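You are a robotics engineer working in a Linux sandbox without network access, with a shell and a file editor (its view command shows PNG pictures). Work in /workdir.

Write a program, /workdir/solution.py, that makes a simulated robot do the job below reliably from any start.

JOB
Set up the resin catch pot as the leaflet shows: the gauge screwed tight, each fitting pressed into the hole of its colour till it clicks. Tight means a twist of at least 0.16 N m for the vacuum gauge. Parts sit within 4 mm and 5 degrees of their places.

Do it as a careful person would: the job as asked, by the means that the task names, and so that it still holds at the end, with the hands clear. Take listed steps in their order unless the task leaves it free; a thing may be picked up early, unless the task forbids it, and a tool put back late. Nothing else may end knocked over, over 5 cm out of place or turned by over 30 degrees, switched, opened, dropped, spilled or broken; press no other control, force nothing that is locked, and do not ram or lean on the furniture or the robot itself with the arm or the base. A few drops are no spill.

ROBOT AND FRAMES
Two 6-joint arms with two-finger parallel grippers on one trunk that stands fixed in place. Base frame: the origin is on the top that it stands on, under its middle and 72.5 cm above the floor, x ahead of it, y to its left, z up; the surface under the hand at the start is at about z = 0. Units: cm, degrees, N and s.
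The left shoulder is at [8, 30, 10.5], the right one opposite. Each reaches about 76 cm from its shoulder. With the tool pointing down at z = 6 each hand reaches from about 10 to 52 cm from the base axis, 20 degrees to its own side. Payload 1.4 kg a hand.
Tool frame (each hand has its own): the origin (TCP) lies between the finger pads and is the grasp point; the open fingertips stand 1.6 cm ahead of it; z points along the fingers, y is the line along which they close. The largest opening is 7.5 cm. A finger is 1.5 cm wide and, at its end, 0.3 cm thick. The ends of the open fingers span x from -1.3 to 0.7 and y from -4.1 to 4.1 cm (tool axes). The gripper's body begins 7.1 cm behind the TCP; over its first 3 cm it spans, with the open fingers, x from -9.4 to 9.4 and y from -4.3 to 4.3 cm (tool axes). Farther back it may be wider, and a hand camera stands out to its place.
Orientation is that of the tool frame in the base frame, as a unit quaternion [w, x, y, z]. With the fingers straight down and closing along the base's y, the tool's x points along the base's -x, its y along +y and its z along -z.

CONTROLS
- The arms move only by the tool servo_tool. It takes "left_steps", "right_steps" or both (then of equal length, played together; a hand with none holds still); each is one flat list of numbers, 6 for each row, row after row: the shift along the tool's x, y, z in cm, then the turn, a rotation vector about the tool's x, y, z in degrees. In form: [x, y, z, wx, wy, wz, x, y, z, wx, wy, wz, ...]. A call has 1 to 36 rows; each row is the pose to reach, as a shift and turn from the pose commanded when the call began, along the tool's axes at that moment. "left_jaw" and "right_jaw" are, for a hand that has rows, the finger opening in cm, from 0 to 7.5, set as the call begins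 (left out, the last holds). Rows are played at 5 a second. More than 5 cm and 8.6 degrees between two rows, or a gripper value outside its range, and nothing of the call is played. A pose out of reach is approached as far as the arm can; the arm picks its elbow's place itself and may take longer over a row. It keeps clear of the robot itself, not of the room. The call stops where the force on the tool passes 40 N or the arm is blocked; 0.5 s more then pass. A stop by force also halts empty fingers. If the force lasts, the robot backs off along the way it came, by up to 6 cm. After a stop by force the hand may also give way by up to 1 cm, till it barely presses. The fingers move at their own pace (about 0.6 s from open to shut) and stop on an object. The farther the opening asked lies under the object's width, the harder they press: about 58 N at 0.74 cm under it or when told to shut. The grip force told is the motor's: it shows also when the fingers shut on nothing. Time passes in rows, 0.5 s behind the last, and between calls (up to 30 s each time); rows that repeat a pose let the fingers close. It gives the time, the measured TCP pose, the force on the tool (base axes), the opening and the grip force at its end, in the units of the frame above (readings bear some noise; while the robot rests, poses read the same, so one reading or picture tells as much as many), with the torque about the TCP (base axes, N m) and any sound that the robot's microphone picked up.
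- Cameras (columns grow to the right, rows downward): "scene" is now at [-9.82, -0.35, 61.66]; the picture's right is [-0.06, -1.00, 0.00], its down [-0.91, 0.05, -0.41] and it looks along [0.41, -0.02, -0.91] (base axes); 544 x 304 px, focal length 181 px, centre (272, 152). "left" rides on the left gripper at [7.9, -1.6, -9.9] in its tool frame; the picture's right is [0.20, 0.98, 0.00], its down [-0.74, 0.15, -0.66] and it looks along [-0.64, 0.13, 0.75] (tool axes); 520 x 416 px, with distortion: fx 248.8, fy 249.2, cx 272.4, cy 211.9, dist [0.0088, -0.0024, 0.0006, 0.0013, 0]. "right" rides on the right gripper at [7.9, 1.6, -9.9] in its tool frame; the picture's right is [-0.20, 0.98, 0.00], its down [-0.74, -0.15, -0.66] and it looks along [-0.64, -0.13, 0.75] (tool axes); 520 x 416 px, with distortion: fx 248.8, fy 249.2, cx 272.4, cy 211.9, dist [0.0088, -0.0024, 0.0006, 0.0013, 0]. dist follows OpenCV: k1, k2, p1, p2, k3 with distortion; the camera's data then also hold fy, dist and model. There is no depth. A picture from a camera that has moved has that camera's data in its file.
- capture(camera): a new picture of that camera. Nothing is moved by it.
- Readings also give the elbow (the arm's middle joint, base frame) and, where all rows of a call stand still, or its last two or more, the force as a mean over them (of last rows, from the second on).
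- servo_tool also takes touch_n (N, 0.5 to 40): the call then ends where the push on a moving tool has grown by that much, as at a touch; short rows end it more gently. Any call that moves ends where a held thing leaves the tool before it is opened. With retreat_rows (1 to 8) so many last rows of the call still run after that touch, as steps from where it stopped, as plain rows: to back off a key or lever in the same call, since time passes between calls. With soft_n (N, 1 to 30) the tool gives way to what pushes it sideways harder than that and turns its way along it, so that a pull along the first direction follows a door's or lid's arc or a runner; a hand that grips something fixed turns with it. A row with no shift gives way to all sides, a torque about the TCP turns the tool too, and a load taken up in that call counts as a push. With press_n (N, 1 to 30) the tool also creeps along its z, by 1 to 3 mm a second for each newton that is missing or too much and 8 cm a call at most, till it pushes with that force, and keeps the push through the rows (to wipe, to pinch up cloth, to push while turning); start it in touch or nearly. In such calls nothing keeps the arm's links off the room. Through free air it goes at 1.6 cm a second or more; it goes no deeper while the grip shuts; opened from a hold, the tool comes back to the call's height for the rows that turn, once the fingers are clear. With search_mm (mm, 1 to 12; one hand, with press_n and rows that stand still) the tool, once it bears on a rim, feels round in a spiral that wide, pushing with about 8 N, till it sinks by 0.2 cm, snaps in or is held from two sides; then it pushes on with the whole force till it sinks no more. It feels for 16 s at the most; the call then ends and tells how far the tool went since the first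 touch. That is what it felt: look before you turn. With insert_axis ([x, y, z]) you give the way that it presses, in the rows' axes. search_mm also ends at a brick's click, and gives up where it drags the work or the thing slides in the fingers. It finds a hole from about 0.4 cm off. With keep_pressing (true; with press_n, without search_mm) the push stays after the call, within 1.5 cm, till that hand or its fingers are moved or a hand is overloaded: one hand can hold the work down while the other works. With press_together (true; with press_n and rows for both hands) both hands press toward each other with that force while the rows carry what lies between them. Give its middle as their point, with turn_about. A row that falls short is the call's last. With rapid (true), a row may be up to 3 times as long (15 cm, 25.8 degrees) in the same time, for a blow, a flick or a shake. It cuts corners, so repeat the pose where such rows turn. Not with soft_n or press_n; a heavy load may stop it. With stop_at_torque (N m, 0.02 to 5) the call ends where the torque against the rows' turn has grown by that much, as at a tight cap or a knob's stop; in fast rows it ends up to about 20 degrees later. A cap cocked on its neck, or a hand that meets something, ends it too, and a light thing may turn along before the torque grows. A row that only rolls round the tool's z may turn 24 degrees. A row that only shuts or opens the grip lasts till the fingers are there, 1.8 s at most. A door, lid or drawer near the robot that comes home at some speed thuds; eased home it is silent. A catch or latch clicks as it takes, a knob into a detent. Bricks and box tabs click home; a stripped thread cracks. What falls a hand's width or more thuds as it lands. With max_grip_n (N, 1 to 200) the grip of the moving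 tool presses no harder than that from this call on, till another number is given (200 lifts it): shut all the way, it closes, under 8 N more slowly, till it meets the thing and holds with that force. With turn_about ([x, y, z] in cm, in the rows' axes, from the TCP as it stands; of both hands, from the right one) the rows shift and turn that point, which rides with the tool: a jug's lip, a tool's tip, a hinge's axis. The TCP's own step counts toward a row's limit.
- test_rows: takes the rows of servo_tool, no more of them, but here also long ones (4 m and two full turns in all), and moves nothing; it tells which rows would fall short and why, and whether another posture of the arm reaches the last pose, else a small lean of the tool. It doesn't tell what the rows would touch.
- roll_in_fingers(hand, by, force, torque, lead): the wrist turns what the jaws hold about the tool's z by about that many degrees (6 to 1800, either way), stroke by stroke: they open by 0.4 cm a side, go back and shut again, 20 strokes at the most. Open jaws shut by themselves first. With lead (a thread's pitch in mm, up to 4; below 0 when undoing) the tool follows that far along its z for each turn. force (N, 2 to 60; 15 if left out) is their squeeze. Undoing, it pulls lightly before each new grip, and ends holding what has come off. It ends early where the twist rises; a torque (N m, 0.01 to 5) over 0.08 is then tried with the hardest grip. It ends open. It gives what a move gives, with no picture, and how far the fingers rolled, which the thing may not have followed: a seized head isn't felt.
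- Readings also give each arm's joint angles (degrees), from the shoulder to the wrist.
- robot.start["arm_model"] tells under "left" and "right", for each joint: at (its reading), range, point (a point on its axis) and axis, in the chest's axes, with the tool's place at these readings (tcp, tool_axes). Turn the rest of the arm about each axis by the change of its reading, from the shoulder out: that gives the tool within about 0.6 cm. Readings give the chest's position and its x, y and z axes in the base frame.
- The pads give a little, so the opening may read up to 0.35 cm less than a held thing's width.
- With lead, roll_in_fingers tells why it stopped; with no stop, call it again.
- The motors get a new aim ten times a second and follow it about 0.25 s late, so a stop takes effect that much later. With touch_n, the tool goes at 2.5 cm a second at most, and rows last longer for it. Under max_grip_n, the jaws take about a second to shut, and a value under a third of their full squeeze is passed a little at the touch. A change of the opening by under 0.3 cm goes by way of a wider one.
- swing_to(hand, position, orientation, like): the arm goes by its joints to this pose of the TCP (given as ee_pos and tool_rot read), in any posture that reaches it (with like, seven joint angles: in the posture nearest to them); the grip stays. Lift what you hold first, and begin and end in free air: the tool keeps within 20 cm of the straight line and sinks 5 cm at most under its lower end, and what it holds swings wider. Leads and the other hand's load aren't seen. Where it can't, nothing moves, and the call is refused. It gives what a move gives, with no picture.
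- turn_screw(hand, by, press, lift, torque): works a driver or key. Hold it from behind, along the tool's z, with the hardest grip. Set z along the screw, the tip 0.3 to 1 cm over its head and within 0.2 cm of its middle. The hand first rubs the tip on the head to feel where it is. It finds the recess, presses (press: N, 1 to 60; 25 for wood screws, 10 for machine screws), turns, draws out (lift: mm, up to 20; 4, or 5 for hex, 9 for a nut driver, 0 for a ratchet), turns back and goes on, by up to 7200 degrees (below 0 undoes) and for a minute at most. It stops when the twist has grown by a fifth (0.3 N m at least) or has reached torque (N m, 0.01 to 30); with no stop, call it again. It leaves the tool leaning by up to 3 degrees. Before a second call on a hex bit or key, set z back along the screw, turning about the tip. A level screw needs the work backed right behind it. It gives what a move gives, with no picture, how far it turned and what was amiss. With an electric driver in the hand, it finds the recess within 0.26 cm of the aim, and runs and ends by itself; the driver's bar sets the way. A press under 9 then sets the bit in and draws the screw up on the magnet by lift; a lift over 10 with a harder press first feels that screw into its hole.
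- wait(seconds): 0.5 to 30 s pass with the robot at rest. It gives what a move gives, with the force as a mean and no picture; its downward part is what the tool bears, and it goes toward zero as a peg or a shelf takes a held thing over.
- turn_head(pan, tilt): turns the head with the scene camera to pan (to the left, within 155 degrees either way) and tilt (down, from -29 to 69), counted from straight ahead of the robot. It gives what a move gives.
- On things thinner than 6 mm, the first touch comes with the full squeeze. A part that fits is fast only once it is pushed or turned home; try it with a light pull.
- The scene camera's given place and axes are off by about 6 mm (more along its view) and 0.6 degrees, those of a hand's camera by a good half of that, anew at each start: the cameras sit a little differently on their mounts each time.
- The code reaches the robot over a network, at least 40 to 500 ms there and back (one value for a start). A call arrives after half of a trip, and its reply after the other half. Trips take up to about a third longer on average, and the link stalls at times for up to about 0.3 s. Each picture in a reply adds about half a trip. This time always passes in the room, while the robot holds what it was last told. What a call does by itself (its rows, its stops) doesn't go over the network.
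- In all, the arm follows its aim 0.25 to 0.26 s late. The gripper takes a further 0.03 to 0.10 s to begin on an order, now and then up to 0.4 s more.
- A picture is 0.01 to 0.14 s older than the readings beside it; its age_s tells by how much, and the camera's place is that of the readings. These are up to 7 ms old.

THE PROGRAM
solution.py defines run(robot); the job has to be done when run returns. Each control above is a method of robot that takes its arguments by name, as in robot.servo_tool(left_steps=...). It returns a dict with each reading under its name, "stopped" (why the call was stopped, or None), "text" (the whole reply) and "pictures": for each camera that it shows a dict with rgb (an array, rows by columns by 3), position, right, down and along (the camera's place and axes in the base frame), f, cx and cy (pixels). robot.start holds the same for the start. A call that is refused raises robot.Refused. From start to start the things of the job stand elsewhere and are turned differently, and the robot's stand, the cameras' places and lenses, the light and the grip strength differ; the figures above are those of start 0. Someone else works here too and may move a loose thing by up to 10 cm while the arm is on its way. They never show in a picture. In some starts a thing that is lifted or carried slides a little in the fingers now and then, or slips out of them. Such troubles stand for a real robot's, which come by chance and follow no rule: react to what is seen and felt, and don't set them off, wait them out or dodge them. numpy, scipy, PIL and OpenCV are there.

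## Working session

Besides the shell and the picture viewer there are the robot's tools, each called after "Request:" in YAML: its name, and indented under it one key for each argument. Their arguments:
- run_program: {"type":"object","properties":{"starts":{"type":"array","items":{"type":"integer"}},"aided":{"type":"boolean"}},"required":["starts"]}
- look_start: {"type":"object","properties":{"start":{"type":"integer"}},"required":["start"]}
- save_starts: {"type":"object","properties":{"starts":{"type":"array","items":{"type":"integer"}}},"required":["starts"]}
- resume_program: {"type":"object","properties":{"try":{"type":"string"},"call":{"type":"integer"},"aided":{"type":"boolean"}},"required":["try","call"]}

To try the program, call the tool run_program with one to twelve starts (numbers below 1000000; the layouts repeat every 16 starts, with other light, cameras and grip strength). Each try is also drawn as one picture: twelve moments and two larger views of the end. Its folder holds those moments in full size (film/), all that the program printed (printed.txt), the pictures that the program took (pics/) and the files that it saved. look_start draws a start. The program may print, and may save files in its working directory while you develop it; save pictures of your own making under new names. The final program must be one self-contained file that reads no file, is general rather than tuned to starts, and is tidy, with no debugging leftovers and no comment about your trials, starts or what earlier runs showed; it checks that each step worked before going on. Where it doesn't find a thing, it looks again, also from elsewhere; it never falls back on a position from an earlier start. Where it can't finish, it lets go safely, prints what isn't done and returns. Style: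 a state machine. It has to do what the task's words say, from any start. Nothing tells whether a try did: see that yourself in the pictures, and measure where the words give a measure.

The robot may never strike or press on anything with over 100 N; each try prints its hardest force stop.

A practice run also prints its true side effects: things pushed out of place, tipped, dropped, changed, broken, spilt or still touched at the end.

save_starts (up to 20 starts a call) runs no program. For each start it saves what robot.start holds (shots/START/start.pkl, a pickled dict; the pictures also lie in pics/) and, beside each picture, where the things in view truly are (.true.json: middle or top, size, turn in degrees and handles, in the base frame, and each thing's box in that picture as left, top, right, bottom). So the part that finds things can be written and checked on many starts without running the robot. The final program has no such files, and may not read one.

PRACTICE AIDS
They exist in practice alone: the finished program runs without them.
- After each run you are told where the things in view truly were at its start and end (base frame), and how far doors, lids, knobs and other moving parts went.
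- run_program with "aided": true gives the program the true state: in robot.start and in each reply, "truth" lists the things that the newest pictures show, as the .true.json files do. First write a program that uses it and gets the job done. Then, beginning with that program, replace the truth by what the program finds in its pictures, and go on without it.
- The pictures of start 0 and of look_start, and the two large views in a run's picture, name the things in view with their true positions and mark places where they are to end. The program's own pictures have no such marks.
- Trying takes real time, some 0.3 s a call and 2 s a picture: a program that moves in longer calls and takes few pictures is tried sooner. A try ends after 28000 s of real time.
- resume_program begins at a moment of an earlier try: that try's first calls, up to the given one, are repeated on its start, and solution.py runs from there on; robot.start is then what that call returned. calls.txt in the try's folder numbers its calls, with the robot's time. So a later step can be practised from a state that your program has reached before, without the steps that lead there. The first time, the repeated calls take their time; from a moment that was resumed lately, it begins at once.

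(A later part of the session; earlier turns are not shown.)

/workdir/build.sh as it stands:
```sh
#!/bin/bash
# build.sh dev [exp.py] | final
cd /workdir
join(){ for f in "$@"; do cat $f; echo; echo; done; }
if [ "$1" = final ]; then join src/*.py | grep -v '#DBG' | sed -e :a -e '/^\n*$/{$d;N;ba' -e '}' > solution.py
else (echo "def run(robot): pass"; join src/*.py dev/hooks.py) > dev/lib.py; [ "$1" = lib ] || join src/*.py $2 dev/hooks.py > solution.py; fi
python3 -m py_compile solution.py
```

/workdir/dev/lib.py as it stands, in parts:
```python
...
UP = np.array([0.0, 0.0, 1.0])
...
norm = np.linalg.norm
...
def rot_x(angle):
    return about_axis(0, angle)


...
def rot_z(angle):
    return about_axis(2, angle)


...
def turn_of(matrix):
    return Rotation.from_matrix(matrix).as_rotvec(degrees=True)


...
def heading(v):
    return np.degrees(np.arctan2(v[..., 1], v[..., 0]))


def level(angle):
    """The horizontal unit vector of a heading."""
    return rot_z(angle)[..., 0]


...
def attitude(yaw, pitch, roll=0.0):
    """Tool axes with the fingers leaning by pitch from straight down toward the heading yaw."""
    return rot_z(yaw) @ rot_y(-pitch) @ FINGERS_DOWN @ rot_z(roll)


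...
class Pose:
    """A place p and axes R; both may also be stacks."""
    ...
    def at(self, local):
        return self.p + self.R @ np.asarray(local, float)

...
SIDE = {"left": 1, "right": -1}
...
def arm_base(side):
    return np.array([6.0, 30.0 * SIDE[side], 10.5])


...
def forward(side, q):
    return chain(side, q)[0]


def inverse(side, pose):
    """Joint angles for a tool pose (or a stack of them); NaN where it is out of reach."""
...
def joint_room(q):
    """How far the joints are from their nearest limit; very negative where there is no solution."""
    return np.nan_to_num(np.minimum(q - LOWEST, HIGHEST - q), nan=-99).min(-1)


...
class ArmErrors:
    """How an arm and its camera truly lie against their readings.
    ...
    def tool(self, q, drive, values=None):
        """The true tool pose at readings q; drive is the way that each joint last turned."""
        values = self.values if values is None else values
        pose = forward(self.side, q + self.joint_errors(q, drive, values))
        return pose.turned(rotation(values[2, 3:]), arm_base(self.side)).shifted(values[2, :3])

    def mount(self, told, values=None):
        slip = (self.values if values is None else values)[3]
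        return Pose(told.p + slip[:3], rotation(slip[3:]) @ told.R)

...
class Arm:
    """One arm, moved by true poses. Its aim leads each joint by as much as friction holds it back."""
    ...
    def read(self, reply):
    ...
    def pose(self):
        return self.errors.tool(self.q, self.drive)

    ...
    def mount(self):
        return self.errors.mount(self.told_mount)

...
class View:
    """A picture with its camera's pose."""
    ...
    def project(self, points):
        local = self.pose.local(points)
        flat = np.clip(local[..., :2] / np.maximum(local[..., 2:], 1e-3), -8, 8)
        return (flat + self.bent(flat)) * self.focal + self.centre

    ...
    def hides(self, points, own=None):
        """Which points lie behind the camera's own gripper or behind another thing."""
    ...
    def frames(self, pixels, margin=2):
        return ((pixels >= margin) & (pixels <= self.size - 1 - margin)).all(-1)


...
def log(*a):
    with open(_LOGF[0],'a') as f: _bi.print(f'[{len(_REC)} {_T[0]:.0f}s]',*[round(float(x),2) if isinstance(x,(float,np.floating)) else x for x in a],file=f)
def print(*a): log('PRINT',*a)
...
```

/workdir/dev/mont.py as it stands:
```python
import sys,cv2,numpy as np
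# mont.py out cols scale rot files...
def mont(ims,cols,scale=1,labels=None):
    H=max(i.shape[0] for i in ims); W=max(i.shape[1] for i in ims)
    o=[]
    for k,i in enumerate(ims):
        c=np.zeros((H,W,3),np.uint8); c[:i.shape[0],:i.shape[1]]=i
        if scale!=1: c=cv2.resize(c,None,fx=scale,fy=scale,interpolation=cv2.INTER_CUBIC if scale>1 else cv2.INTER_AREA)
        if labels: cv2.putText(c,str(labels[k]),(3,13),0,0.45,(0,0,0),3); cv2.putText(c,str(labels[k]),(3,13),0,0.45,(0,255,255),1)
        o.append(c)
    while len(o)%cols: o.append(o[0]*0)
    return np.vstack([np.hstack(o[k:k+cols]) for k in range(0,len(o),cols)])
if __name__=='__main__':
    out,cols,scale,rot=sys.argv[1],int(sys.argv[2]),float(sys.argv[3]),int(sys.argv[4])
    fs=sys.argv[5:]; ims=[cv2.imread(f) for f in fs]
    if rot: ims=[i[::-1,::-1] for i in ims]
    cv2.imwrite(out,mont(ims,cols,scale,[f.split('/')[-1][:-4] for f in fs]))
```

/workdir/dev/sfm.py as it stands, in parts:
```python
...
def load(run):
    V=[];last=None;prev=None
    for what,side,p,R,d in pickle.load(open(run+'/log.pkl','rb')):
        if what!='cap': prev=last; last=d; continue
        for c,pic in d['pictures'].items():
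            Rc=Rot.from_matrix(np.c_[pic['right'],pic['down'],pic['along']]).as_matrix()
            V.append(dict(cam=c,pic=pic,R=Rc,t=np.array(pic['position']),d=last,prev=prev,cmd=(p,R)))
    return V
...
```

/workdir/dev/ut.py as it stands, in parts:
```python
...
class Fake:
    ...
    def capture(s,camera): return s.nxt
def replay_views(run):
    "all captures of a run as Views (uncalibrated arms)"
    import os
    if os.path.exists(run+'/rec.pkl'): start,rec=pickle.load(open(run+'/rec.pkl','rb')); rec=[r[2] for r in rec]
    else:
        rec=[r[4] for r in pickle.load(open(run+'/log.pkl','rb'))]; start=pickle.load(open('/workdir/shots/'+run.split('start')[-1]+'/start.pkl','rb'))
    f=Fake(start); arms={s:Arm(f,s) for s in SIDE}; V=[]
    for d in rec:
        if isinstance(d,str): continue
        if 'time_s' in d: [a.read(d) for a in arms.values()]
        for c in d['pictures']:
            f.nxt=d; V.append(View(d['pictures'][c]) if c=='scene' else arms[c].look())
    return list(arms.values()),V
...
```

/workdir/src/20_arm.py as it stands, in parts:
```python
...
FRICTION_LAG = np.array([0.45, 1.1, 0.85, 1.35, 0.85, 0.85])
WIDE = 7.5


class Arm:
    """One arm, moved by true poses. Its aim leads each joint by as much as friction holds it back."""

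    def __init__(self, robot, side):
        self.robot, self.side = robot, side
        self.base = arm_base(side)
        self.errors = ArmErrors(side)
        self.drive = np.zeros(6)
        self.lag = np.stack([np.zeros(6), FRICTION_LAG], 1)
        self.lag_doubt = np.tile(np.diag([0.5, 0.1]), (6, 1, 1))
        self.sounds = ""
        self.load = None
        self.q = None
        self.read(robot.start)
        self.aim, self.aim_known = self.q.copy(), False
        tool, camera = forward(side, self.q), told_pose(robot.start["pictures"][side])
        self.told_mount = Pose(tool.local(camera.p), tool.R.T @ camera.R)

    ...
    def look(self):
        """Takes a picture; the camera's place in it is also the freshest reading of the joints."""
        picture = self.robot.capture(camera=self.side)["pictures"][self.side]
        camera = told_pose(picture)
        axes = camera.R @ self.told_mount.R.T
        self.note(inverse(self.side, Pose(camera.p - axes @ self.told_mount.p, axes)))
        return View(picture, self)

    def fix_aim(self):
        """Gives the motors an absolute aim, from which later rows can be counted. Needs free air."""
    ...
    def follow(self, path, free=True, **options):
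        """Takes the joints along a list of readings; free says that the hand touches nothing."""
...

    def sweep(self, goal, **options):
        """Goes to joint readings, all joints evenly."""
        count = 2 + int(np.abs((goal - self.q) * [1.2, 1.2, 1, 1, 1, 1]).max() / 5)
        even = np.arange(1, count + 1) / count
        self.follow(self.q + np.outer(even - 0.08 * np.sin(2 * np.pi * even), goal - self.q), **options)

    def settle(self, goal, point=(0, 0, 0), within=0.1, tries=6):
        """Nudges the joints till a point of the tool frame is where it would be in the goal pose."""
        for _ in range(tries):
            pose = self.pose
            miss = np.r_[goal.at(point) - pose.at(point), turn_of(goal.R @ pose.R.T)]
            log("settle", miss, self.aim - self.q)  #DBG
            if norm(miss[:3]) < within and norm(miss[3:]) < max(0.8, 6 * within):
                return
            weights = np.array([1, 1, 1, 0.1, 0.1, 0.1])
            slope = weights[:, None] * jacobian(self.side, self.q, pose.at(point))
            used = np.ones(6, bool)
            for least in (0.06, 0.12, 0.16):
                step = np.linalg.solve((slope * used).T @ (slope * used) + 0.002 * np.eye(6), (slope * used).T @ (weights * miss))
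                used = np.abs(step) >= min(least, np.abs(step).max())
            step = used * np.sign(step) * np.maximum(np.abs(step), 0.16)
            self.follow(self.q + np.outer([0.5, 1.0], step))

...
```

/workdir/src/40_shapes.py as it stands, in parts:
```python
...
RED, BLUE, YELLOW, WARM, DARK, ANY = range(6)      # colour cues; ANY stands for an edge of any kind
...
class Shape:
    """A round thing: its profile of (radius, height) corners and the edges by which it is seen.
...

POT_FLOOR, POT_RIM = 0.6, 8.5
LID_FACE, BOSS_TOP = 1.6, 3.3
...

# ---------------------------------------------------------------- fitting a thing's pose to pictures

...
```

```bash
cd /workdir/dev; cat > t.py <<'E'
from ut import *
for s in list(range(17))+[1002,5007]:
    d=pickle.load(open(f'/workdir/shots/{s}/start.pkl','rb'))
    a=d['left_joint angles']; q=np.array([-a[0],a[1],a[3]-90,a[4]-90,a[5]-90,a[6]])
    m=d['arm_model']['left']
    print(s,d['chest position'],np.array(d['chest axes'])[0],forward('left',q).p-d['left_ee_pos'],str(m)[:130])
E
python3 t.py
```

```text
0 [0.01, 0.0, 10.51] [1. 0. 0.] [-0.01  0.01  0.01] {'at': [0.58, 24.91, 0.0, 76.22, 78.61, 88.96, 0.94], 'range': [[-148.0, 173.0], [-88.0, 118.0], [0.0, 0.0], [2.0, 175.0], [-88.0,
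1 [-0.0, 0.01, 10.49] [1. 0. 0.] [0.   0.03 0.  ] {'at': [0.65, 24.8, 0.0, 76.31, 78.9, 88.75, 0.86], 'range': [[-148.0, 173.0], [-88.0, 118.0], [0.0, 0.0], [2.0, 175.0], [-88.0, 8
2 [-0.0, 0.01, 10.49] [1. 0. 0.] [-0.03 -0.04 -0.06] {'at': [0.56, 24.75, 0.0, 76.96, 78.2, 88.92, 1.15], 'range': [[-148.0, 173.0], [-88.0, 118.0], [0.0, 0.0], [2.0, 175.0], [-88.0, 
3 [0.0, -0.0, 10.51] [1. 0. 0.] [-0.04 -0.02 -0.01] {'at': [0.59, 24.65, 0.0, 78.07, 77.05, 88.74, 0.99], 'range': [[-148.0, 173.0], [-88.0, 118.0], [0.0, 0.0], [2.0, 175.0], [-88.0,
4 [0.0, -0.01, 10.5] [1. 0. 0.] [-0.03 -0.03 -0.01] {'at': [0.58, 24.8, 0.0, 76.26, 78.6, 88.64, 0.91], 'range': [[-148.0, 173.0], [-88.0, 118.0], [0.0, 0.0], [2.0, 175.0], [-88.0, 8
5 [0.01, 0.02, 10.49] [1. 0. 0.] [ 0.01 -0.    0.  ] {'at': [0.58, 24.79, 0.0, 76.43, 78.87, 88.87, 0.85], 'range': [[-148.0, 173.0], [-88.0, 118.0], [0.0, 0.0], [2.0, 175.0], [-88.0,
6 [-0.0, 0.0, 10.48] [1. 0. 0.] [-0.02 -0.04  0.03] {'at': [0.68, 24.74, 0.0, 76.4, 79.05, 88.74, 1.15], 'range': [[-148.0, 173.0], [-88.0, 118.0], [0.0, 0.0], [2.0, 175.0], [-88.0, 
7 [-0.02, 0.02, 10.5] [1. 0. 0.] [ 0.   -0.   -0.01] {'at': [0.57, 24.8, 0.0, 76.38, 78.52, 88.9, 1.03], 'range': [[-148.0, 173.0], [-88.0, 118.0], [0.0, 0.0], [2.0, 175.0], [-88.0, 8
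8 [-0.0, 0.0, 10.48] [1. 0. 0.] [ 0.02  0.05 -0.02] {'at': [0.54, 24.66, 0.0, 76.72, 78.69, 88.99, 0.96], 'range': [[-148.0, 173.0], [-88.0, 118.0], [0.0, 0.0], [2.0, 175.0], [-88.0,
9 [-0.01, -0.0, 10.48] [1. 0. 0.] [-0.    0.02 -0.02] {'at': [0.54, 24.67, 0.0, 76.32, 79.18, 88.95, 1.19], 'range': [[-148.0, 173.0], [-88.0, 118.0], [0.0, 0.0], [2.0, 175.0], [-88.0,
10 [0.02, 0.01, 10.5] [1. 0. 0.] [0.03 0.04 0.01] {'at': [0.53, 24.81, 0.0, 78.23, 77.13, 88.76, 0.92], 'range': [[-148.0, 173.0], [-88.0, 118.0], [0.0, 0.0], [2.0, 175.0], [-88.0,
11 [-0.01, -0.02, 10.49] [1. 0. 0.] [ 0.02 -0.01 -0.02] {'at': [0.68, 24.85, 0.0, 76.34, 78.87, 88.96, 1.14], 'range': [[-148.0, 173.0], [-88.0, 118.0], [0.0, 0.0], [2.0, 175.0], [-88.0,
12 [-0.01, -0.0, 10.5] [1. 0. 0.] [-0.04 -0.01 -0.01] {'at': [0.6, 24.8, 0.0, 76.48, 78.87, 88.84, 1.15], 'range': [[-148.0, 173.0], [-88.0, 118.0], [0.0, 0.0], [2.0, 175.0], [-88.0, 8
13 [-0.01, -0.01, 10.5] [1. 0. 0.] [-0.03  0.   -0.04] {'at': [0.71, 24.76, 0.0, 76.16, 79.46, 88.99, 1.07], 'range': [[-148.0, 173.0], [-88.0, 118.0], [0.0, 0.0], [2.0, 175.0], [-88.0,
14 [-0.01, 0.0, 10.51] [1. 0. 0.] [-0.02 -0.01 -0.01] {'at': [0.61, 24.72, 0.0, 76.57, 78.48, 88.61, 0.94], 'range': [[-148.0, 173.0], [-88.0, 118.0], [0.0, 0.0], [2.0, 175.0], [-88.0,
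15 [0.01, 0.0, 10.5] [1. 0. 0.] [-0.02 -0.01 -0.02] {'at': [0.78, 24.72, 0.0, 76.3, 78.68, 89.11, 0.91], 'range': [[-148.0, 173.0], [-88.0, 118.0], [0.0, 0.0], [2.0, 175.0], [-88.0, 
16 [-0.0, -0.01, 10.51] [1. 0. 0.] [ 0.01  0.   -0.  ] {'at': [0.58, 24.92, 0.0, 76.2, 78.61, 88.96, 0.94], 'range': [[-148.0, 173.0], [-88.0, 118.0], [0.0, 0.0], [2.0, 175.0], [-88.0, 
1002 [0.0, 0.01, 10.48] [1. 0. 0.] [-0.   -0.    0.01] {'at': [0.54, 24.82, 0.0, 78.22, 77.13, 88.75, 0.92], 'range': [[-148.0, 173.0], [-88.0, 118.0], [0.0, 0.0], [2.0, 175.0], [-88.0,
5007 [0.01, -0.0, 10.51] [1. 0. 0.] [-0.   -0.   -0.02] {'at': [0.71, 24.86, 0.0, 76.03, 78.87, 89.03, 0.91], 'range': [[-148.0, 173.0], [-88.0, 118.0], [0.0, 0.0], [2.0, 175.0], [-88.0,
```

```bash
cd /workdir && python3 - <<'E'
import re
s=open('src/40_shapes.py').read()
a=s.index('POT_FLOOR, POT_RIM'); b=s.index('# ---------------------------------------------------------------- fitting')
s=s[:a]+'''POT, CUP, SEAL, LID = "catch pot", "liner cup", "rim seal", "pot lid"
GAUGE, VALVE, RED_TAIL, BLUE_TAIL = "vacuum gauge", "bleed valve", "red hose tail", "blue hose tail"
POT_FLOOR, POT_RIM = 0.65, 8.45
LID_FACE, BOSS_TOP = 1.75, 3.25
HOLES = {VALVE: 4.8 * level(0.0), RED_TAIL: 4.8 * level(100.0), BLUE_TAIL: 4.8 * level(-100.0)}
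HOLE_CUES = {VALVE: YELLOW, RED_TAIL: RED, BLUE_TAIL: BLUE}
TAIL_PROFILE = [(0, 0), (0.4, 0), (0.48, 0.1), (0.48, 0.95), (1.0, 0.95), (1.0, 2.2), (0.5, 2.25), (0.52, 3.9), (0.42, 4.5), (0, 4.5)]
SHAPES = {
    POT: Shape([(0, 0), (7.5, 0), (7.5, 0.6), (6.5, 0.6), (6.5, POT_RIM), (6.2, POT_RIM), (6.2, POT_FLOOR),
                (2.85, POT_FLOOR), (2.85, 1.8), (2.43, 1.8), (2.43, POT_FLOOR), (0, POT_FLOOR)], ANY,
               [(6.2, POT_RIM * UP, ANY, 1), (6.5, POT_RIM * UP, ANY, 1), (2.43, 1.8 * UP, ANY, 1),
                (2.43, POT_FLOOR * UP, ANY, 1), (6.2, POT_FLOOR * UP, ANY, 1)]),
    CUP: Shape([(0, 0), (2.2, 0), (2.74, 6.35), (2.83, 6.35), (2.83, 6.55), (2.7, 6.6), (0, 6.6)], ANY, [(2.7, 6.6 * UP, ANY, 1)]),
    SEAL: Shape([(6.7, 0), (7.12, 0), (7.12, 1.35), (5.98, 1.35), (5.98, 0.8), (6.7, 0.8)], RED),
    LID: Shape([(0, 0), (5.7, 0), (5.7, 0.7), (7.37, 0.7), (7.37, LID_FACE), (1.3, LID_FACE), (1.3, BOSS_TOP), (0, BOSS_TOP)], ANY,
               [(radius, HOLES[name] + LID_FACE * UP, cue, sign)
                for name, cue in HOLE_CUES.items() for radius, sign in ((1.45, 1), (0.78, -1))]
               + [(1.3, BOSS_TOP * UP, DARK, 1), (1.3, LID_FACE * UP, DARK, 1), (0.62, BOSS_TOP * UP, ANY, 1)]),
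    GAUGE: Shape([(0, 0), (0.5, 0), (0.6, 0.1), (0.6, 1.3), (0.92, 1.3), (0.92, 2.87), (2.19, 2.87), (2.19, 4.72), (1.95, 4.8), (0, 4.8)],
                 DARK, [(1.95, 4.8 * UP, DARK, -1)]),
    VALVE: Shape([(0, 0), (0.4, 0), (0.48, 0.1), (0.48, 1.0), (0.77, 1.0), (0.77, 2.15), (1.11, 2.15), (1.11, 3.5), (0, 3.5)], YELLOW),
    RED_TAIL: Shape(TAIL_PROFILE, RED),
    BLUE_TAIL: Shape(TAIL_PROFILE, BLUE),
}


'''+s[b:]
open('src/40_shapes.py','w').write(s)
E
./build.sh lib; cd dev; cat > design.py <<'E'
from ut import *
rng=np.random.default_rng(int(sys.argv[1]))
start=pickle.load(open('/workdir/shots/0/start.pkl','rb')); arm=Arm(Fake(start),'right'); arm.width=.3
X,Y=np.meshgrid(np.arange(6,66,2.5),np.arange(-47.5,48,2.5),indexing='ij'); G=np.stack([X,Y,0*X+1.5],-1)
want=((Y<38)&(np.hypot(X-6,abs(Y)-30)>8)&~((X>56)&(Y>-8)))*1.
pts=np.array([[0,0,1.6],[-9.4,4.3,-5],[-9.4,-4.3,-5],[10.3,1.7,-10],[.7,4.3,-5],[.7,-4.3,-5]])
def safe(q):
    P=forward('right',q); W=P.p[...,None,:]+pts@np.swapaxes(P.R,-1,-2)
    return (W[...,2].min()>12.2)and((W[...,0]-.7*W[...,2]).max()<40.5)and(W[...,0].min()>5)and W[...,1].max()<18 and (W[...,2]-(W[...,1]<-45)*4).min()>12.2
Cs=[]
while len(Cs)<2500:
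    p=np.array([rng.uniform(10,50),rng.uniform(-46,10),rng.uniform(14,27)])
    g=Pose(p,attitude(heading(p-arm.base),rng.uniform(-15,45))@rot_x(rng.uniform(-25,25))@rot_z(rng.uniform(-90,90)))
    q=np.round(inverse('right',g))
    if joint_room(q)<4 or not safe(q): continue
    arm.q=q; v=View(start['pictures']['right'],arm); P=G.reshape(-1,3); ok=v.frames(v.project(P),18)
    ok[ok]=~v.hides(P[ok]); d=norm(P-v.pose.p,axis=1); near=ok&(d<2.4*v.pose.p[2])&(abs(P[:,1])<42)&(P[:,0]<55)
    if near.sum()<110: continue
    cov=(ok*np.clip(250/d/8,0,1)**2).reshape(X.shape)
    def cam(val):
        t=arm.errors.tool(q,0*q,val); m=arm.errors.mount(arm.told_mount,val); return Pose(t.at(m.p),t.R@m.R)
    c0=cam(arm.errors.values); J=[]
    for n in np.eye(24):
        c=cam(arm.errors.values+.01*n.reshape(4,6)); J.append(np.r_[(c.p-c0.p)/.08,turn_of(c.R@c0.R.T)/.15]/.01)
    J=np.array(J).T*ArmErrors.SPREAD.ravel(); Cs.append((q,cov+cov[:,::-1],J.T@J))
pri=np.ones(24); pri[[12,13]]=.05; pri[0]=.2
def score(S):
    cov=sum(Cs[i][1] for i in S); c=(want*np.log(1.03-np.exp(-cov/1.2))).sum()/want.sum()
    return 22*c+.5*np.linalg.slogdet(np.diag(pri)+sum(Cs[i][2] for i in S))[1],c
N=11; S=list(rng.choice(len(Cs),N)); best=score(S)
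for it in range(40000):
    T=S.copy(); T[rng.integers(N)]=rng.integers(len(Cs)); s=score(T)
    if s[0]>best[0]+.08*(1-it/35000)*np.log(rng.random())*(it<35000): S,best=T,s
print(best)
Q=np.array([Cs[i][0] for i in S]); park=np.round(inverse('right',Pose(np.array([30,-48.,22]),attitude(-35,25)))); first=np.round(inverse('right',Pose(np.array([36,-29.,20]),attitude(0,25))))
A=np.vstack([Q,park,park]); D=np.array([[np.abs((a-b)*[1.2,1.2,1,1,1,.8]).max()+1000*(not safe(np.linspace(a,b,12))) for a in A] for b in A])
L=lambda o:D[np.r_[N,o],np.r_[o,N+1]].sum(); bo=None
for rep in range(30):
    o=rng.permutation(N)
    for it in range(1500):
        i,j=sorted(rng.integers(0,N+1,2)); t=np.r_[o[:i],o[i:j][::-1] if it%2 else np.roll(o[i:j],1),o[j:]]
        if L(t)<=L(o): o=t
    if bo is None or L(o)<L(bo): bo=o
print(L(bo),park,first); print(Q[bo].astype(int).tolist()); print(forward('right',Q[bo]).p.T)
cov=sum(Cs[i][1] for i in S)
for r,w in zip(cov[::-2,::-1],want[::-2,::-1]): print(''.join(str(min(9,int(x+.5))) if k else ' ' for x,k in zip(r,w)))
E
(python3 design.py 0 > /tmp/d0 &  python3 design.py 1 > /tmp/d1; wait); cat /tmp/d0 /tmp/d1
```

```text
(np.float64(47.4111867364331), np.float64(-0.009799289320197288))
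799.3999999999999 [-37.  -4.  -3. -18.   1.   2.] [  2.  -5.   3. -23.  -1.  -2.]
[[-63, -51, 46, -13, 33, -27], [-18, 22, -16, -13, 23, 80], [-9, -4, 13, -8, -6, 75], [0, -64, 39, -13, 30, 95], [53, 11, 7, -52, 24, 93], [100, -31, 41, -37, -41, 13], [68, -2, 22, -64, -17, -52], [16, -53, 34, -7, -19, -82], [51, -4, 21, -8, 21, -58], [64, 32, -57, -7, -16, -38], [-9, 28, -21, -7, 23, -71]]
[[ 19.15  43.96  28.52  19.01  31.5   14.26  22.83  18.22  11.03  27.73  45.16]
 [-32.17 -39.7  -39.61 -25.48   8.41  -9.74   7.52 -27.84  -8.78  10.03 -25.75]
 [ 14.75  14.07  15.46  19.19  14.47  15.64  14.77  17.71  14.45  26.38  15.7 ]]
                       2222233344433333
                       2233234444443333
    45553333343333343333343333355543344
    45455434444444444444444434554544443
    55556444454455555554454444655555333
    56666555655567666765556555666654433
    55656544554556555655455445656555443
    45566545654457757754456545665544322
    55555445555568888865555544555555332
    55555445444677666776444544555555332
    44   544443566555665344445   443333
           23446665556664432       2221
(np.float64(47.59081686693693), np.float64(-0.012432092434407816))
837.4 [-37.  -4.  -3. -18.   1.   2.] [  2.  -5.   3. -23.  -1.  -2.]
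[[-16, -64, 49, -25, 17, -63], [55, -48, 43, -18, -33, -99], [59, 15, -2, -16, 27, -51], [43, 31, -30, -41, -18, -89], [-17, 15, -7, -8, 10, -73], [78, -59, 30, -7, -20, 47], [66, -1, 25, -64, -28, 72], [69, 16, -11, -6, 17, 83], [37, 38, -51, -24, 22, 91], [-33, 1, 8, -8, 19, 88], [-41, -38, 38, -36, 32, 96]]
[[ 20.96  19.71  13.59  47.56  39.27  16.26  32.07  17.58  49.08  29.34  27.93]
 [-25.33 -19.86   3.2    7.45 -32.82 -23.64   0.27   2.08   5.16 -43.66 -42.3 ]
 [ 15.95  14.72  15.55  19.83  15.49  21.72  16.13  15.13  23.17  14.44  18.3 ]]
                       3333233222222223
                       3333333343333333
    44443333435444333444534333344444433
    55544344445555545555544443445554444
    56655544545666565666545445556655534
    45465655545444444444545556564543332
    55666665565444444444565566666555322
    66666666886534444435688666666664332
    65666667766445444544667766666564322
    35556666554544454445455666655533332
    34   554344565555565443455   433332
           33366555555566333       2222
```

```bash
cd /workdir && python3 - <<'E'
s=open('src/20_arm.py').read()
a=s.index('    def sweep('); b=s.index('    def settle(')
s=s[:a]+'''    def sweep(self, *stations, **options):
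        """Goes briskly through a list of joint readings, all joints evenly."""
        dense = between([self.q, *stations], 1.0)
        poses = forward(self.side, dense)
        turns = norm(turn_of(poses.R[1:] @ poses.R[:-1].transpose(0, 2, 1)), axis=1)
        effort = np.r_[0, np.cumsum(np.maximum(norm(np.diff(poses.p, axis=0), axis=1) / 4.0, turns / 7.2))]
        count = 3 + int(effort[-1])
        pace = np.cumsum(np.minimum(np.minimum(np.arange(count), np.arange(count)[::-1]) + 1, 3))
        self.follow(np.column_stack([np.interp(pace / pace[-1] * effort[-1], effort, joint) for joint in dense.T]), **options)

'''+s[b:]
s=s.replace('''WIDE = 7.5

''','''WIDE = 7.5


def between(stations, step):
    """Joint angles along straight legs through some stations, at most a step apart."""
    legs = [np.linspace(a, b, 2 + int(np.abs(b - a).max() / step))[1:] for a, b in zip(stations, stations[1:])]
    return np.vstack([stations[0]] + legs)

''')
s=s.replace('''        self.base = arm_base(side)
''','''        self.base = arm_base(side)
        self.mirror = np.where([1, 0, 0, 0, 1, 1], -SIDE[side], 1.0)      # takes over postures of the right arm
''')
open('src/20_arm.py','w').write(s)
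E
cat > dev/e2.py <<'E'
PARKED = np.array([-37, -4, -3, -18, 0, 0])
SURVEY = np.array([[-16, -64, 49, -25, 17, -63], [55, -48, 43, -18, -33, -99], [59, 15, -2, -16, 27, -51], [43, 31, -30, -41, -18, -89], [-17, 15, -7, -8, 10, -73], [78, -59, 30, -7, -20, 47], [66, -1, 25, -64, -28, 72], [69, 16, -11, -6, 17, 83], [37, 38, -51, -24, 22, 91], [-33, 1, 8, -8, 19, 88], [-41, -38, 38, -36, 32, 96]])
def run(robot):
    arms=[Arm(robot,s) for s in SIDE]
    for a in arms:
        a.sweep(np.array([0,-5,3,-23,0,0.]),jaw=0.3); a.fix_aim(); a.sweep(PARKED*a.mirror)
    robot.turn_head(pan=0,tilt=55); views=[View(robot.capture(camera='scene')['pictures']['scene'])]
    for a in arms:
        for q in SURVEY*a.mirror:
            a.sweep(q); a.look(); log('err',a.q-q)
        a.sweep(PARKED*a.mirror)
E
./build.sh dev dev/e2.py
```

```text
(no output)
```

Request:
run_program:
  starts: [0,2,9,10]
  aided: true

```text
start 0: the program ran to its end; ended at 113 s after 54 calls; force stops 0; side effects: none; picture: runs/008_start0/film.png
truly, at the start (base frame, cm): catch pot middle [25.8, 16.4, 4.3], turned -88.0 degrees; liner cup middle [40.8, 11.1, 3.3], turned -144.0 degrees; rim seal middle [19.7, -2.7, 0.7], turned 24.0 degrees; pot lid middle [40.5, -2.1, 1.7], turned -88.0 degrees; vacuum gauge middle [34.7, -28.4, 2.4], turned -71.0 degrees; hose tail middle [47.7, -17.2, 2.3], turned -96.0 degrees; hose tail middle [13.3, -20.9, 2.3], turned -79.0 degrees; bleed valve middle [55.1, -21.6, 1.8], turned 9.0 degrees; fittings block middle [31.8, -17.5, 0.9], turned -90.0 degrees; balsa core block middle [31.8, -44.5, 1.0], turned -93.0 degrees; leaflet middle [59.5, 13.0, 13.3], turned -90.0 degrees; foam core block middle [20.8, -54.0, 1.0], turned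 -95.0 degrees; plywood hard point middle [9.8, -44.5, 1.0], turned -94.0 degrees; cover nut middle [22.8, 60.0, 1.2], turned -90.0 degrees; light cover middle [36.8, 66.0, 1.0], turned -90.0 degrees; plywood hard point middle [9.8, -54.0, 1.0], turned -86.0 degrees
truly, at the end (base frame, cm): catch pot middle [25.8, 16.4, 4.3], turned -88.0 degrees; liner cup middle [40.8, 11.1, 3.3], turned -144.0 degrees; rim seal middle [19.7, -2.7, 0.7], turned 24.0 degrees; pot lid middle [40.5, -2.1, 1.7], turned -88.0 degrees; vacuum gauge middle [34.7, -28.4, 2.4], turned -71.0 degrees; hose tail middle [47.7, -17.2, 2.3], turned -96.0 degrees; hose tail middle [13.3, -20.9, 2.3], turned -79.0 degrees; bleed valve middle [55.1, -21.6, 1.8], turned 9.0 degrees; balsa core block middle [31.8, -44.5, 1.0], turned -93.0 degrees; balsa core block middle [31.8, -54.0, 1.0], turned -87.0 degrees; foam core block middle [20.8, -44.5, 1.0], turned -85.0 degrees; foam core block middle [20.8, -54.0, 1.0], turned -95.0 degrees; light cover middle [36.8, 66.0, 1.0], turned -90.0 degrees; plywood hard point middle [9.8, -44.5, 1.0], turned -94.0 degrees; plywood hard point middle [9.8, -54.0, 1.0], turned -86.0 degrees; fittings block middle [31.8, -17.5, 0.9], turned -90.0 degrees

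start 2: the program ran to its end; ended at 108 s after 54 calls; force stops 0; side effects: none; picture: runs/008_start2/film.png
truly, at the start (base frame, cm): catch pot middle [18.5, 12.8, 4.3], turned -28.0 degrees; liner cup middle [35.6, 20.0, 3.3], turned 106.0 degrees; rim seal middle [17.5, -10.5, 0.7], turned 155.0 degrees; pot lid middle [46.3, -18.0, 1.7], turned -90.0 degrees; vacuum gauge middle [24.0, -26.2, 2.4], turned 74.0 degrees; hose tail middle [30.6, -41.5, 1.0], turned 178.0 degrees; hose tail middle [51.6, -34.0, 2.3], turned -172.0 degrees; bleed valve middle [46.1, -3.8, 1.8], turned -178.0 degrees; fittings block middle [35.9, -33.8, 0.9], turned -91.0 degrees; cover nut middle [27.8, 45.0, 1.2], turned -90.0 degrees; light cover middle [41.8, 51.0, 1.0], turned -90.0 degrees; cover nut middle [27.8, 57.0, 1.2], turned -90.0 degrees; balsa core block middle [36.8, -59.5, 1.0], turned -93.0 degrees; foam core block middle [25.8, -59.5, 1.0], turned -85.0 degrees; leaflet middle [64.5, -2.0, 13.3], turned -90.0 degrees; plywood hard point middle [14.8, -59.5, 1.0], turned -94.0 degrees
truly, at the end (base frame, cm): catch pot middle [18.5, 12.8, 4.3], turned -28.0 degrees; liner cup middle [35.6, 20.0, 3.3], turned 106.0 degrees; rim seal middle [17.5, -10.5, 0.7], turned 155.0 degrees; pot lid middle [46.3, -18.0, 1.7], turned -90.0 degrees; vacuum gauge middle [24.0, -26.2, 2.4], turned 74.0 degrees; hose tail middle [30.6, -41.5, 1.0], turned 178.0 degrees; hose tail middle [51.6, -34.0, 2.3], turned -172.0 degrees; bleed valve middle [46.1, -3.8, 1.8], turned -178.0 degrees; cover nut middle [29.8, 51.0, 1.2], turned -90.0 degrees; cover nut middle [27.8, 45.0, 1.2], turned -90.0 degrees; foam core block middle [25.8, -59.5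, 1.0], turned -85.0 degrees; balsa core block middle [36.8, -59.5, 1.0], turned -93.0 degrees; light cover middle [41.8, 51.0, 1.0], turned -90.0 degrees; fittings block middle [35.9, -33.8, 0.9], turned -91.0 degrees; plywood hard point middle [14.8, -59.5, 1.0], turned -94.0 degrees; foam core block middle [25.8, -69.0, 1.0], turned -95.0 degrees

start 9: the program crashed; ended at 39 s after 21 calls; force stops 0; side effects: none; picture: runs/008_start9/film.png
truly, at the start (base frame, cm): catch pot middle [32.8, 17.3, 4.3], turned -127.0 degrees; liner cup middle [24.1, 34.8, 3.3], turned -157.0 degrees; rim seal middle [22.3, -3.5, 0.7], turned -95.0 degrees; pot lid middle [41.3, -3.0, 1.7], turned -90.0 degrees; vacuum gauge middle [50.8, -13.7, 1.7], turned -31.0 degrees; hose tail middle [9.5, -11.4, 2.3], turned -19.0 degrees; hose tail middle [38.3, -29.4, 2.3], turned -135.0 degrees; bleed valve middle [16.4, 11.2, 1.8], turned 124.0 degrees; fittings block middle [34.6, -18.5, 0.9], turned -93.0 degrees; balsa core block middle [31.8, -44.5, 1.0], turned -93.0 degrees; leaflet middle [59.8, 15.0, 13.3], turned -91.0 degrees; foam core block middle [20.8, -54.0, 1.0], turned -95.0 degrees; plywood hard point middle [9.8, -44.5, 1.0], turned -94.0 degrees; cover nut middle [22.8, 60.0, 1.2], turned -90.0 degrees; light cover middle [36.8, 66.0, 1.0], turned -90.0 degrees; plywood hard point middle [9.8, -54.0, 1.0], turned -86.0 degrees
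truly, at the end (base frame, cm): catch pot middle [29.1, 13.6, 4.3], turned -126.0 degrees; liner cup middle [24.1, 34.8, 3.3], turned -157.0 degrees; rim seal middle [22.3, -3.5, 0.7], turned -95.0 degrees; pot lid middle [41.3, -3.0, 1.7], turned -90.0 degrees; vacuum gauge middle [50.8, -13.7, 1.7], turned -31.0 degrees; hose tail middle [9.5, -11.4, 2.3], turned -19.0 degrees; hose tail middle [38.3, -29.4, 2.3], turned -135.0 degrees; bleed valve middle [16.4, 11.2, 1.8], turned 124.0 degrees; balsa core block middle [31.8, -44.5, 1.0], turned -93.0 degrees; balsa core block middle [31.8, -54.0, 1.0], turned -87.0 degrees; foam core block middle [20.8, -44.5, 1.0], turned -85.0 degrees; foam core block middle [20.8, -54.0, 1.0], turned -95.0 degrees; fittings block middle [34.6, -18.5, 0.9], turned -93.0 degrees; plywood hard point middle [9.8, -44.5, 1.0], turned -94.0 degrees; plywood hard point middle [9.8, -54.0, 1.0], turned -86.0 degrees; leaflet middle [59.8, 15.0, 13.3], turned -91.0 degrees
ck([np.interp(pace / pace[-1] * effort[-1], effort, joint) for joint in dense.T]), **options)
    ~~~~~~~~~~~^^^^^^^^^^^^^^^^^^^^^^^^^^^^^^^^^^^^^^^^^^^^^^^^^^^^^^^^^^^^^^^^^^^^^^^^^^^^^^^^^^^^^^^^^^^^^^^^^^^^^^^^^^^
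  File "solution.py", line 354, in follow
    self.play(aims + aims[-1:], **options)
    ~~~~~~~~~^^^^^^^^^^^^^^^^^^^^^^^^^^^^^
  File "solution.py", line 328, in play
    raise Setback(f"the {self.side} arm was stopped: {reply['stopped']}")
<run_path>.Setback: the left arm was stopped: stopped in row 11 (left hand): the arm was blocked; the commanded pose is now the measured one

Traceback (most recent call last):
  File "solution.py", line 892, in run
    try: _run(_Spy(robot))
         ~~~~^^^^^^^^^^^^^
  File "solution.py", line 867, in run
    a.sweep(q); a.look(); log('err',a.q-q)
    ~~~~~~~^^^
  File "solution.py", line 385, in sweep
    self.follow(np.column_stack([np.interp(pace / pace[-1] * effort[-1], effort, joint) for joint in dense.T]), **options)
    ~~~~~~~~~~~^^^^^^^^^^^^^^^^^^^^^^^^^^^^^^^^^^^^^^^^^^^^^^^^^^^^^^^^^^^^^^^^^^^^^^^^^^^^^^^^^^^^^^^^^^^^^^^^^^^^^^^^^^^
  File "solution.py", line 354, in follow
    self.play(aims + aims[-1:], **options)
    ~~~~~~~~~^^^^^^^^^^^^^^^^^^^^^^^^^^^^^
  File "solution.py", line 328, in play
    raise Setback(f"the {self.side} arm was stopped: {reply['stopped']}")
<run_path>.Setback: the left arm was stopped: stopped in row 11 (left hand): the arm was blocked; the commanded pose is now the measured one

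start 10: the program crashed; ended at 39 s after 21 calls; force stops 0; side effects: none; picture: runs/008_start10/film.png
truly, at the start (base frame, cm): catch pot middle [30.7, 13.2, 4.3], turned -125.0 degrees; liner cup middle [47.0, 19.5, 3.3], turned -14.0 degrees; rim seal middle [28.0, -6.8, 0.7], turned -90.0 degrees; pot lid middle [46.3, -8.0, 1.7], turned -90.0 degrees; vacuum gauge middle [61.3, -22.6, 2.4], turned 84.0 degrees; hose tail middle [13.9, -7.6, 2.3], turned -142.0 degrees; bleed valve middle [25.2, -20.2, 1.8], turned 23.0 degrees; fittings block middle [41.7, -27.4, 0.9], turned -68.0 degrees; balsa core block middle [36.8, -49.5, 1.0], turned -93.0 degrees; foam core block middle [25.8, -49.5, 1.0], turned -85.0 degrees; cover nut middle [27.8, 55.0, 1.2], turned -90.0 degrees; leaflet middle [64.5, 8.0, 13.3], turned -90.0 degrees; balsa core block middle [36.8, -59.0, 1.0], turned -87.0 degrees; light cover middle [41.8, 61.0, 1.0], turned -90.0 degrees; plywood hard point middle [14.8, -49.5, 1.0], turned -94.0 degrees; cover nut middle [29.8, 61.0, 1.2], turned -90.0 degrees
truly, at the end (base frame, cm): catch pot middle [30.7, 13.2, 4.3], turned -125.0 degrees; rim seal middle [28.0, -6.8, 0.7], turned -90.0 degrees; pot lid middle [46.3, -8.0, 1.7], turned -90.0 degrees; vacuum gauge middle [61.3, -22.6, 2.4], turned 84.0 degrees; hose tail middle [25.8, -30.3, 2.3], turned -42.0 degrees; hose tail middle [13.9, -7.6, 2.3], turned -142.0 degrees; bleed valve middle [25.2, -20.2, 1.8], turned 23.0 degrees; foam core block middle [25.8, -49.5, 1.0], turned -85.0 degrees; balsa core block middle [36.8, -49.5, 1.0], turned -93.0 degrees; foam core block middle [25.8, -59.0, 1.0], turned -95.0 degrees; balsa core block middle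 [36.8, -59.0, 1.0], turned -87.0 degrees; leaflet middle [64.5, 8.0, 13.3], turned -90.0 degrees; plywood hard point middle [14.8, -59.0, 1.0], turned -86.0 degrees; fittings block middle [41.7, -27.4, 0.9], turned -68.0 degrees
ck([np.interp(pace / pace[-1] * effort[-1], effort, joint) for joint in dense.T]), **options)
    ~~~~~~~~~~~^^^^^^^^^^^^^^^^^^^^^^^^^^^^^^^^^^^^^^^^^^^^^^^^^^^^^^^^^^^^^^^^^^^^^^^^^^^^^^^^^^^^^^^^^^^^^^^^^^^^^^^^^^^
  File "solution.py", line 354, in follow
    self.play(aims + aims[-1:], **options)
    ~~~~~~~~~^^^^^^^^^^^^^^^^^^^^^^^^^^^^^
  File "solution.py", line 328, in play
    raise Setback(f"the {self.side} arm was stopped: {reply['stopped']}")
<run_path>.Setback: the left arm was stopped: stopped in row 11 (left hand): the arm was blocked; the commanded pose is now the measured one

Traceback (most recent call last):
  File "solution.py", line 892, in run
    try: _run(_Spy(robot))
         ~~~~^^^^^^^^^^^^^
  File "solution.py", line 867, in run
    a.sweep(q); a.look(); log('err',a.q-q)
    ~~~~~~~^^^
  File "solution.py", line 385, in sweep
    self.follow(np.column_stack([np.interp(pace / pace[-1] * effort[-1], effort, joint) for joint in dense.T]), **options)
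    ~~~~~~~~~~~^^^^^^^^^^^^^^^^^^^^^^^^^^^^^^^^^^^^^^^^^^^^^^^^^^^^^^^^^^^^^^^^^^^^^^^^^^^^^^^^^^^^^^^^^^^^^^^^^^^^^^^^^^^
  File "solution.py", line 354, in follow
    self.play(aims + aims[-1:], **options)
    ~~~~~~~~~^^^^^^^^^^^^^^^^^^^^^^^^^^^^^
  File "solution.py", line 328, in play
    raise Setback(f"the {self.side} arm was stopped: {reply['stopped']}")
<run_path>.Setback: the left arm was stopped: stopped in row 11 (left hand): the arm was blocked; the commanded pose is now the measured one
```

```bash
cd /workdir; ls runs; cat runs/007_start0/log.txt; df -h /workdir | tail -1; du -sh runs/007*
```

```text
002_start1
003_start0
004_start0
004_start16
005_start1002
005_start5007
005_start9
006_start0
008_start0
008_start10
008_start2
008_start9
/dev/vda        252G  2.1G   80G   3% /cat: runs/007_start0/log.txt: No such file or directory
du: cannot access 'runs/007*': No such file or directory
```

```bash
cd /workdir; for s in 0 9 10; do cat runs/008_start$s/log.txt | head -24| grep '^\['| cut -c1-400; done; cd dev; cat > t.py <<'E'
from ut import *
for s in (0,9,10):
    start,rec=pickle.load(open(f'/workdir/runs/008_start{s}/rec.pkl','rb')); a=Arm(Fake(start),'left')
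    for i,(n,k,d) in enumerate(rec[:21]):
        if 'time_s' in d: a.read(d)
        if s==9 and n=='capture': print(i,[t['centre'] for t in d['truth'] if t['name']=='catch pot'])
        if i>=18 and n=='servo_tool' or s==9 and n=='servo_tool': print(s,i,d['time_s'],len(k.get('left_steps',[]))//6,a.q,d['left_ee_pos'],a.force)
print(d['text'])
E
python3 t.py
```

```text
[10 16s] err [ 0.65 -0.92 -0.23  0.29 -0.82 -0.69]
[12 19s] err [ 1.4   0.68  0.38 -0.24 -1.14 -1.09]
[14 23s] err [-0.42 -0.21 -0.34  0.55  0.35  0.46]
[16 27s] err [-0.09 -0.45  0.19  0.17  0.14  0.31]
[18 32s] err [ 0.09  1.31 -0.58  0.07  0.06 -0.65]
[20 39s] err [-5.78 -0.39 -0.28  1.59  3.52  5.28]
[22 43s] err [ 0.15 -0.37  0.72  0.45  0.42 -0.54]
[24 46s] err [ 0.4  -0.13  0.12 -0.52 -0.98 -0.25]
[26 50s] err [-0.06 -1.08  0.75 -0.83 -0.35  0.23]
[28 55s] err [-0.61  0.14  1.75 -0.38 -0.    0.32]
[30 58s] err [ 0.99 -1.11  0.18 -0.52 -0.51 -0.5 ]
[33 66s] err [-0.02 -0.28 -0.23 -0.51  0.26 -0.12]
[35 69s] err [ 0.71  1.06 -0.31  0.56 -0.2  -0.98]
[37 73s] err [-0.52 -1.25  0.34 -0.16 -0.59  0.2 ]
[39 77s] err [-0.34  0.33 -1.12  0.16  0.25  0.22]
[41 82s] err [ 0.08  0.76  1.3  -0.44  0.02  0.12]
[43 89s] err [-4.34 -1.07 -1.15  0.6   1.82  3.95]
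[45 93s] err [ 1.46  0.74  0.55 -0.08 -0.27 -1.91]
[47 97s] err [ 0.9  -0.38  0.17  0.08 -0.37  0.51]
[49 100s] err [-0.83 -0.47  0.33 -0.46  0.19  0.2 ]
[51 105s] err [ 0.26  1.21 -0.61  0.37 -0.26 -0.46]
[53 108s] err [-0.55 -0.39 -0.41  0.36  0.41  0.65]
[10 15s] err [-1.65 -1.25 -0.12 -0.09 -0.9   0.76]
[12 17s] err [ 0.33  1.32 -0.08  0.49 -0.63 -0.53]
[14 21s] err [-0.23 -0.53 -0.26  2.07  0.35  0.92]
[16 24s] err [ 0.33 -0.37  0.05 -2.02 -0.82 -0.11]
[18 28s] err [-0.29  1.4  -0.05 -1.3   0.42 -0.13]
[20 35s] err [ 7.67 -1.46  0.03 -0.09 -5.35 -6.7 ]
[21 39s] REPLY servo_tool stopped in row 11 (left hand): the arm was blocked; the commanded pose is now the measured one ['stops so far: 1', 'stopped in row 11 (left hand): the arm was blocked; the commanded pose is now the measured one']
[21 39s] Traceback (most recent call last):
[10 15s] err [ 0.05 -1.12 -0.2  -0.47 -0.02 -0.52]
[12 17s] err [-0.56  0.85 -0.44  1.11 -0.77  2.06]
[14 21s] err [ 1.76 -0.97  0.61 -0.4  -0.03 -2.14]
[16 25s] err [-0.02 -0.27 -0.45 -0.11 -0.05 -1.12]
[18 28s] err [ 0.2   1.82 -0.16  0.24  0.06 -0.1 ]
[20 36s] err [-6.62 -0.61 -0.24  4.15  6.11  6.02]
[21 39s] REPLY servo_tool stopped in row 11 (left hand): the arm was blocked; the commanded pose is now the measured one ['stops so far: 1', 'stopped in row 11 (left hand): the arm was blocked; the commanded pose is now the measured one']
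[21 39s] Traceback (most recent call last):
0 18 39.4 33 [-78.51 -59.61  29.96  -6.9   20.49 -46.2 ] [16.24, 23.79, 21.81] [ 0.3 -0.6  2.3]
0 20 42.8 11 [-65.5   -1.08  25.29 -63.41  28.29 -72.6 ] [32.28, 0.26, 15.95] [-2.1  3.6 -0.6]
9 0 2.0 7 [ -0.    -5.1    3.02 -22.98   0.1    0.1 ] [36.11, 30.02, 20.05] [ 3.6 -1.5  2.2]
9 2 5.2 9 [ 37.19  -3.58  -2.3  -18.32   0.79  -0.1 ] [29.71, 48.29, 21.61] [-2.1 -3.2 -3.8]
9 3 7.1 0 [ 37.22  -3.57  -2.36 -18.29   0.71  -0.1 ] [29.72, 48.29, 21.63] [-1.8 -1.7 -3. ]
9 5 10.3 0 [ 37.24  -3.52  -2.47 -18.25   0.72  -0.11] [29.73, 48.31, 21.66] [-1.2 -2.  -3.8]
7 [[32.8, 17.3, 4.3]]
9 8 14.6 11 [ 15.13 -65.12  48.77 -24.9  -18.37  63.1 ] [20.74, 24.7, 16.45] [0.6 0.4 2. ]
9 [[32.8, 17.3, 4.3]]
9 10 17.0 8 [-54.46 -46.78  42.8  -17.44  32.25  98.21] [19.56, 19.95, 14.35] [ 1.6  3.4 -2.6]
11 [[32.8, 17.3, 4.3]]
9 12 20.7 15 [-59.29  14.49  -2.21 -14.   -26.6   52.  ] [13.14, -2.67, 15.92] [-3.5  2.7 -2.1]
13 [[32.8, 17.3, 4.3]]
9 14 24.4 15 [-42.63  30.57 -30.   -42.89  17.19  88.8 ] [48.03, -7.72, 20.74] [-5.3  5.2 -3.4]
15 [[32.8, 17.3, 4.3]]
9 16 28.1 15 [16.88 16.3  -6.85 -9.36 -9.6  72.79] [39.8, 33.03, 14.64] [4.7 1.1 0.6]
17 [[29.1, 13.6, 4.3]]
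9 18 35.4 33 [-76.01 -60.    29.82  -6.09  18.07 -48.89] [16.02, 24.16, 21.61] [-0.4 -0.2  2.1]
19 [[29.1, 13.6, 4.3]]
9 20 38.8 11 [-68.98  -0.69  25.69 -64.21  33.7  -67.7 ] [31.09, -0.13, 16.22] [-0.9 -0.1  0.8]
10 18 35.7 33 [-78.7  -60.01  29.97  -4.9   22.81 -46.3 ] [16.6, 24.82, 21.79] [-0.9 -1.1  3.1]
10 20 39.1 11 [-63.42  -0.62  25.11 -66.19  22.7  -75.7 ] [33.03, -0.89, 15.73] [ 1.   0.9 -0.8]
time_s: 39.1
left_ee_pos: [33.03, -0.89, 15.73]
left_tool_rot: [0.327, 0.834, 0.385, 0.22]
left_wrist_force: [1.0, 0.9, -0.8]
left_wrist_torque: [0.01, 0.04, -0.08]
left_width: 0.22
left_finger_force: 0.1
left_joint angles: [63.4, -0.6, 0.0, 115.1, 23.8, 112.7, -75.7]
left_elbow: [6.8, 28.49, 36.89]
right_ee_pos: [29.73, -48.18, 21.86]
right_tool_rot: [0.2, 0.313, 0.925, -0.073]
right_wrist_force: [0.3, -0.4, 0.1]
right_wrist_torque: [0.02, 0.0, 0.03]
right_width: 0.31
right_finger_force: 0.1
right_joint angles: [-37.1, -3.9, 0.0, 87.6, 71.7, 90.6, 0.1]
right_elbow: [6.21, -30.1, 36.8]
left joints allow a turn about the tool's z of: [40.0, -200.0]
chest position: [0.02, 0.01, 10.5]
chest axes: [[1.0, 0.0, 0.0], [0.0, 1.0, 0.0], [0.0, 0.0, 1.0]]
head pan, tilt: [-0.1, 54.9]
stops so far: 1
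stopped in row 11 (left hand): the arm was blocked; the commanded pose is now the measured one
```

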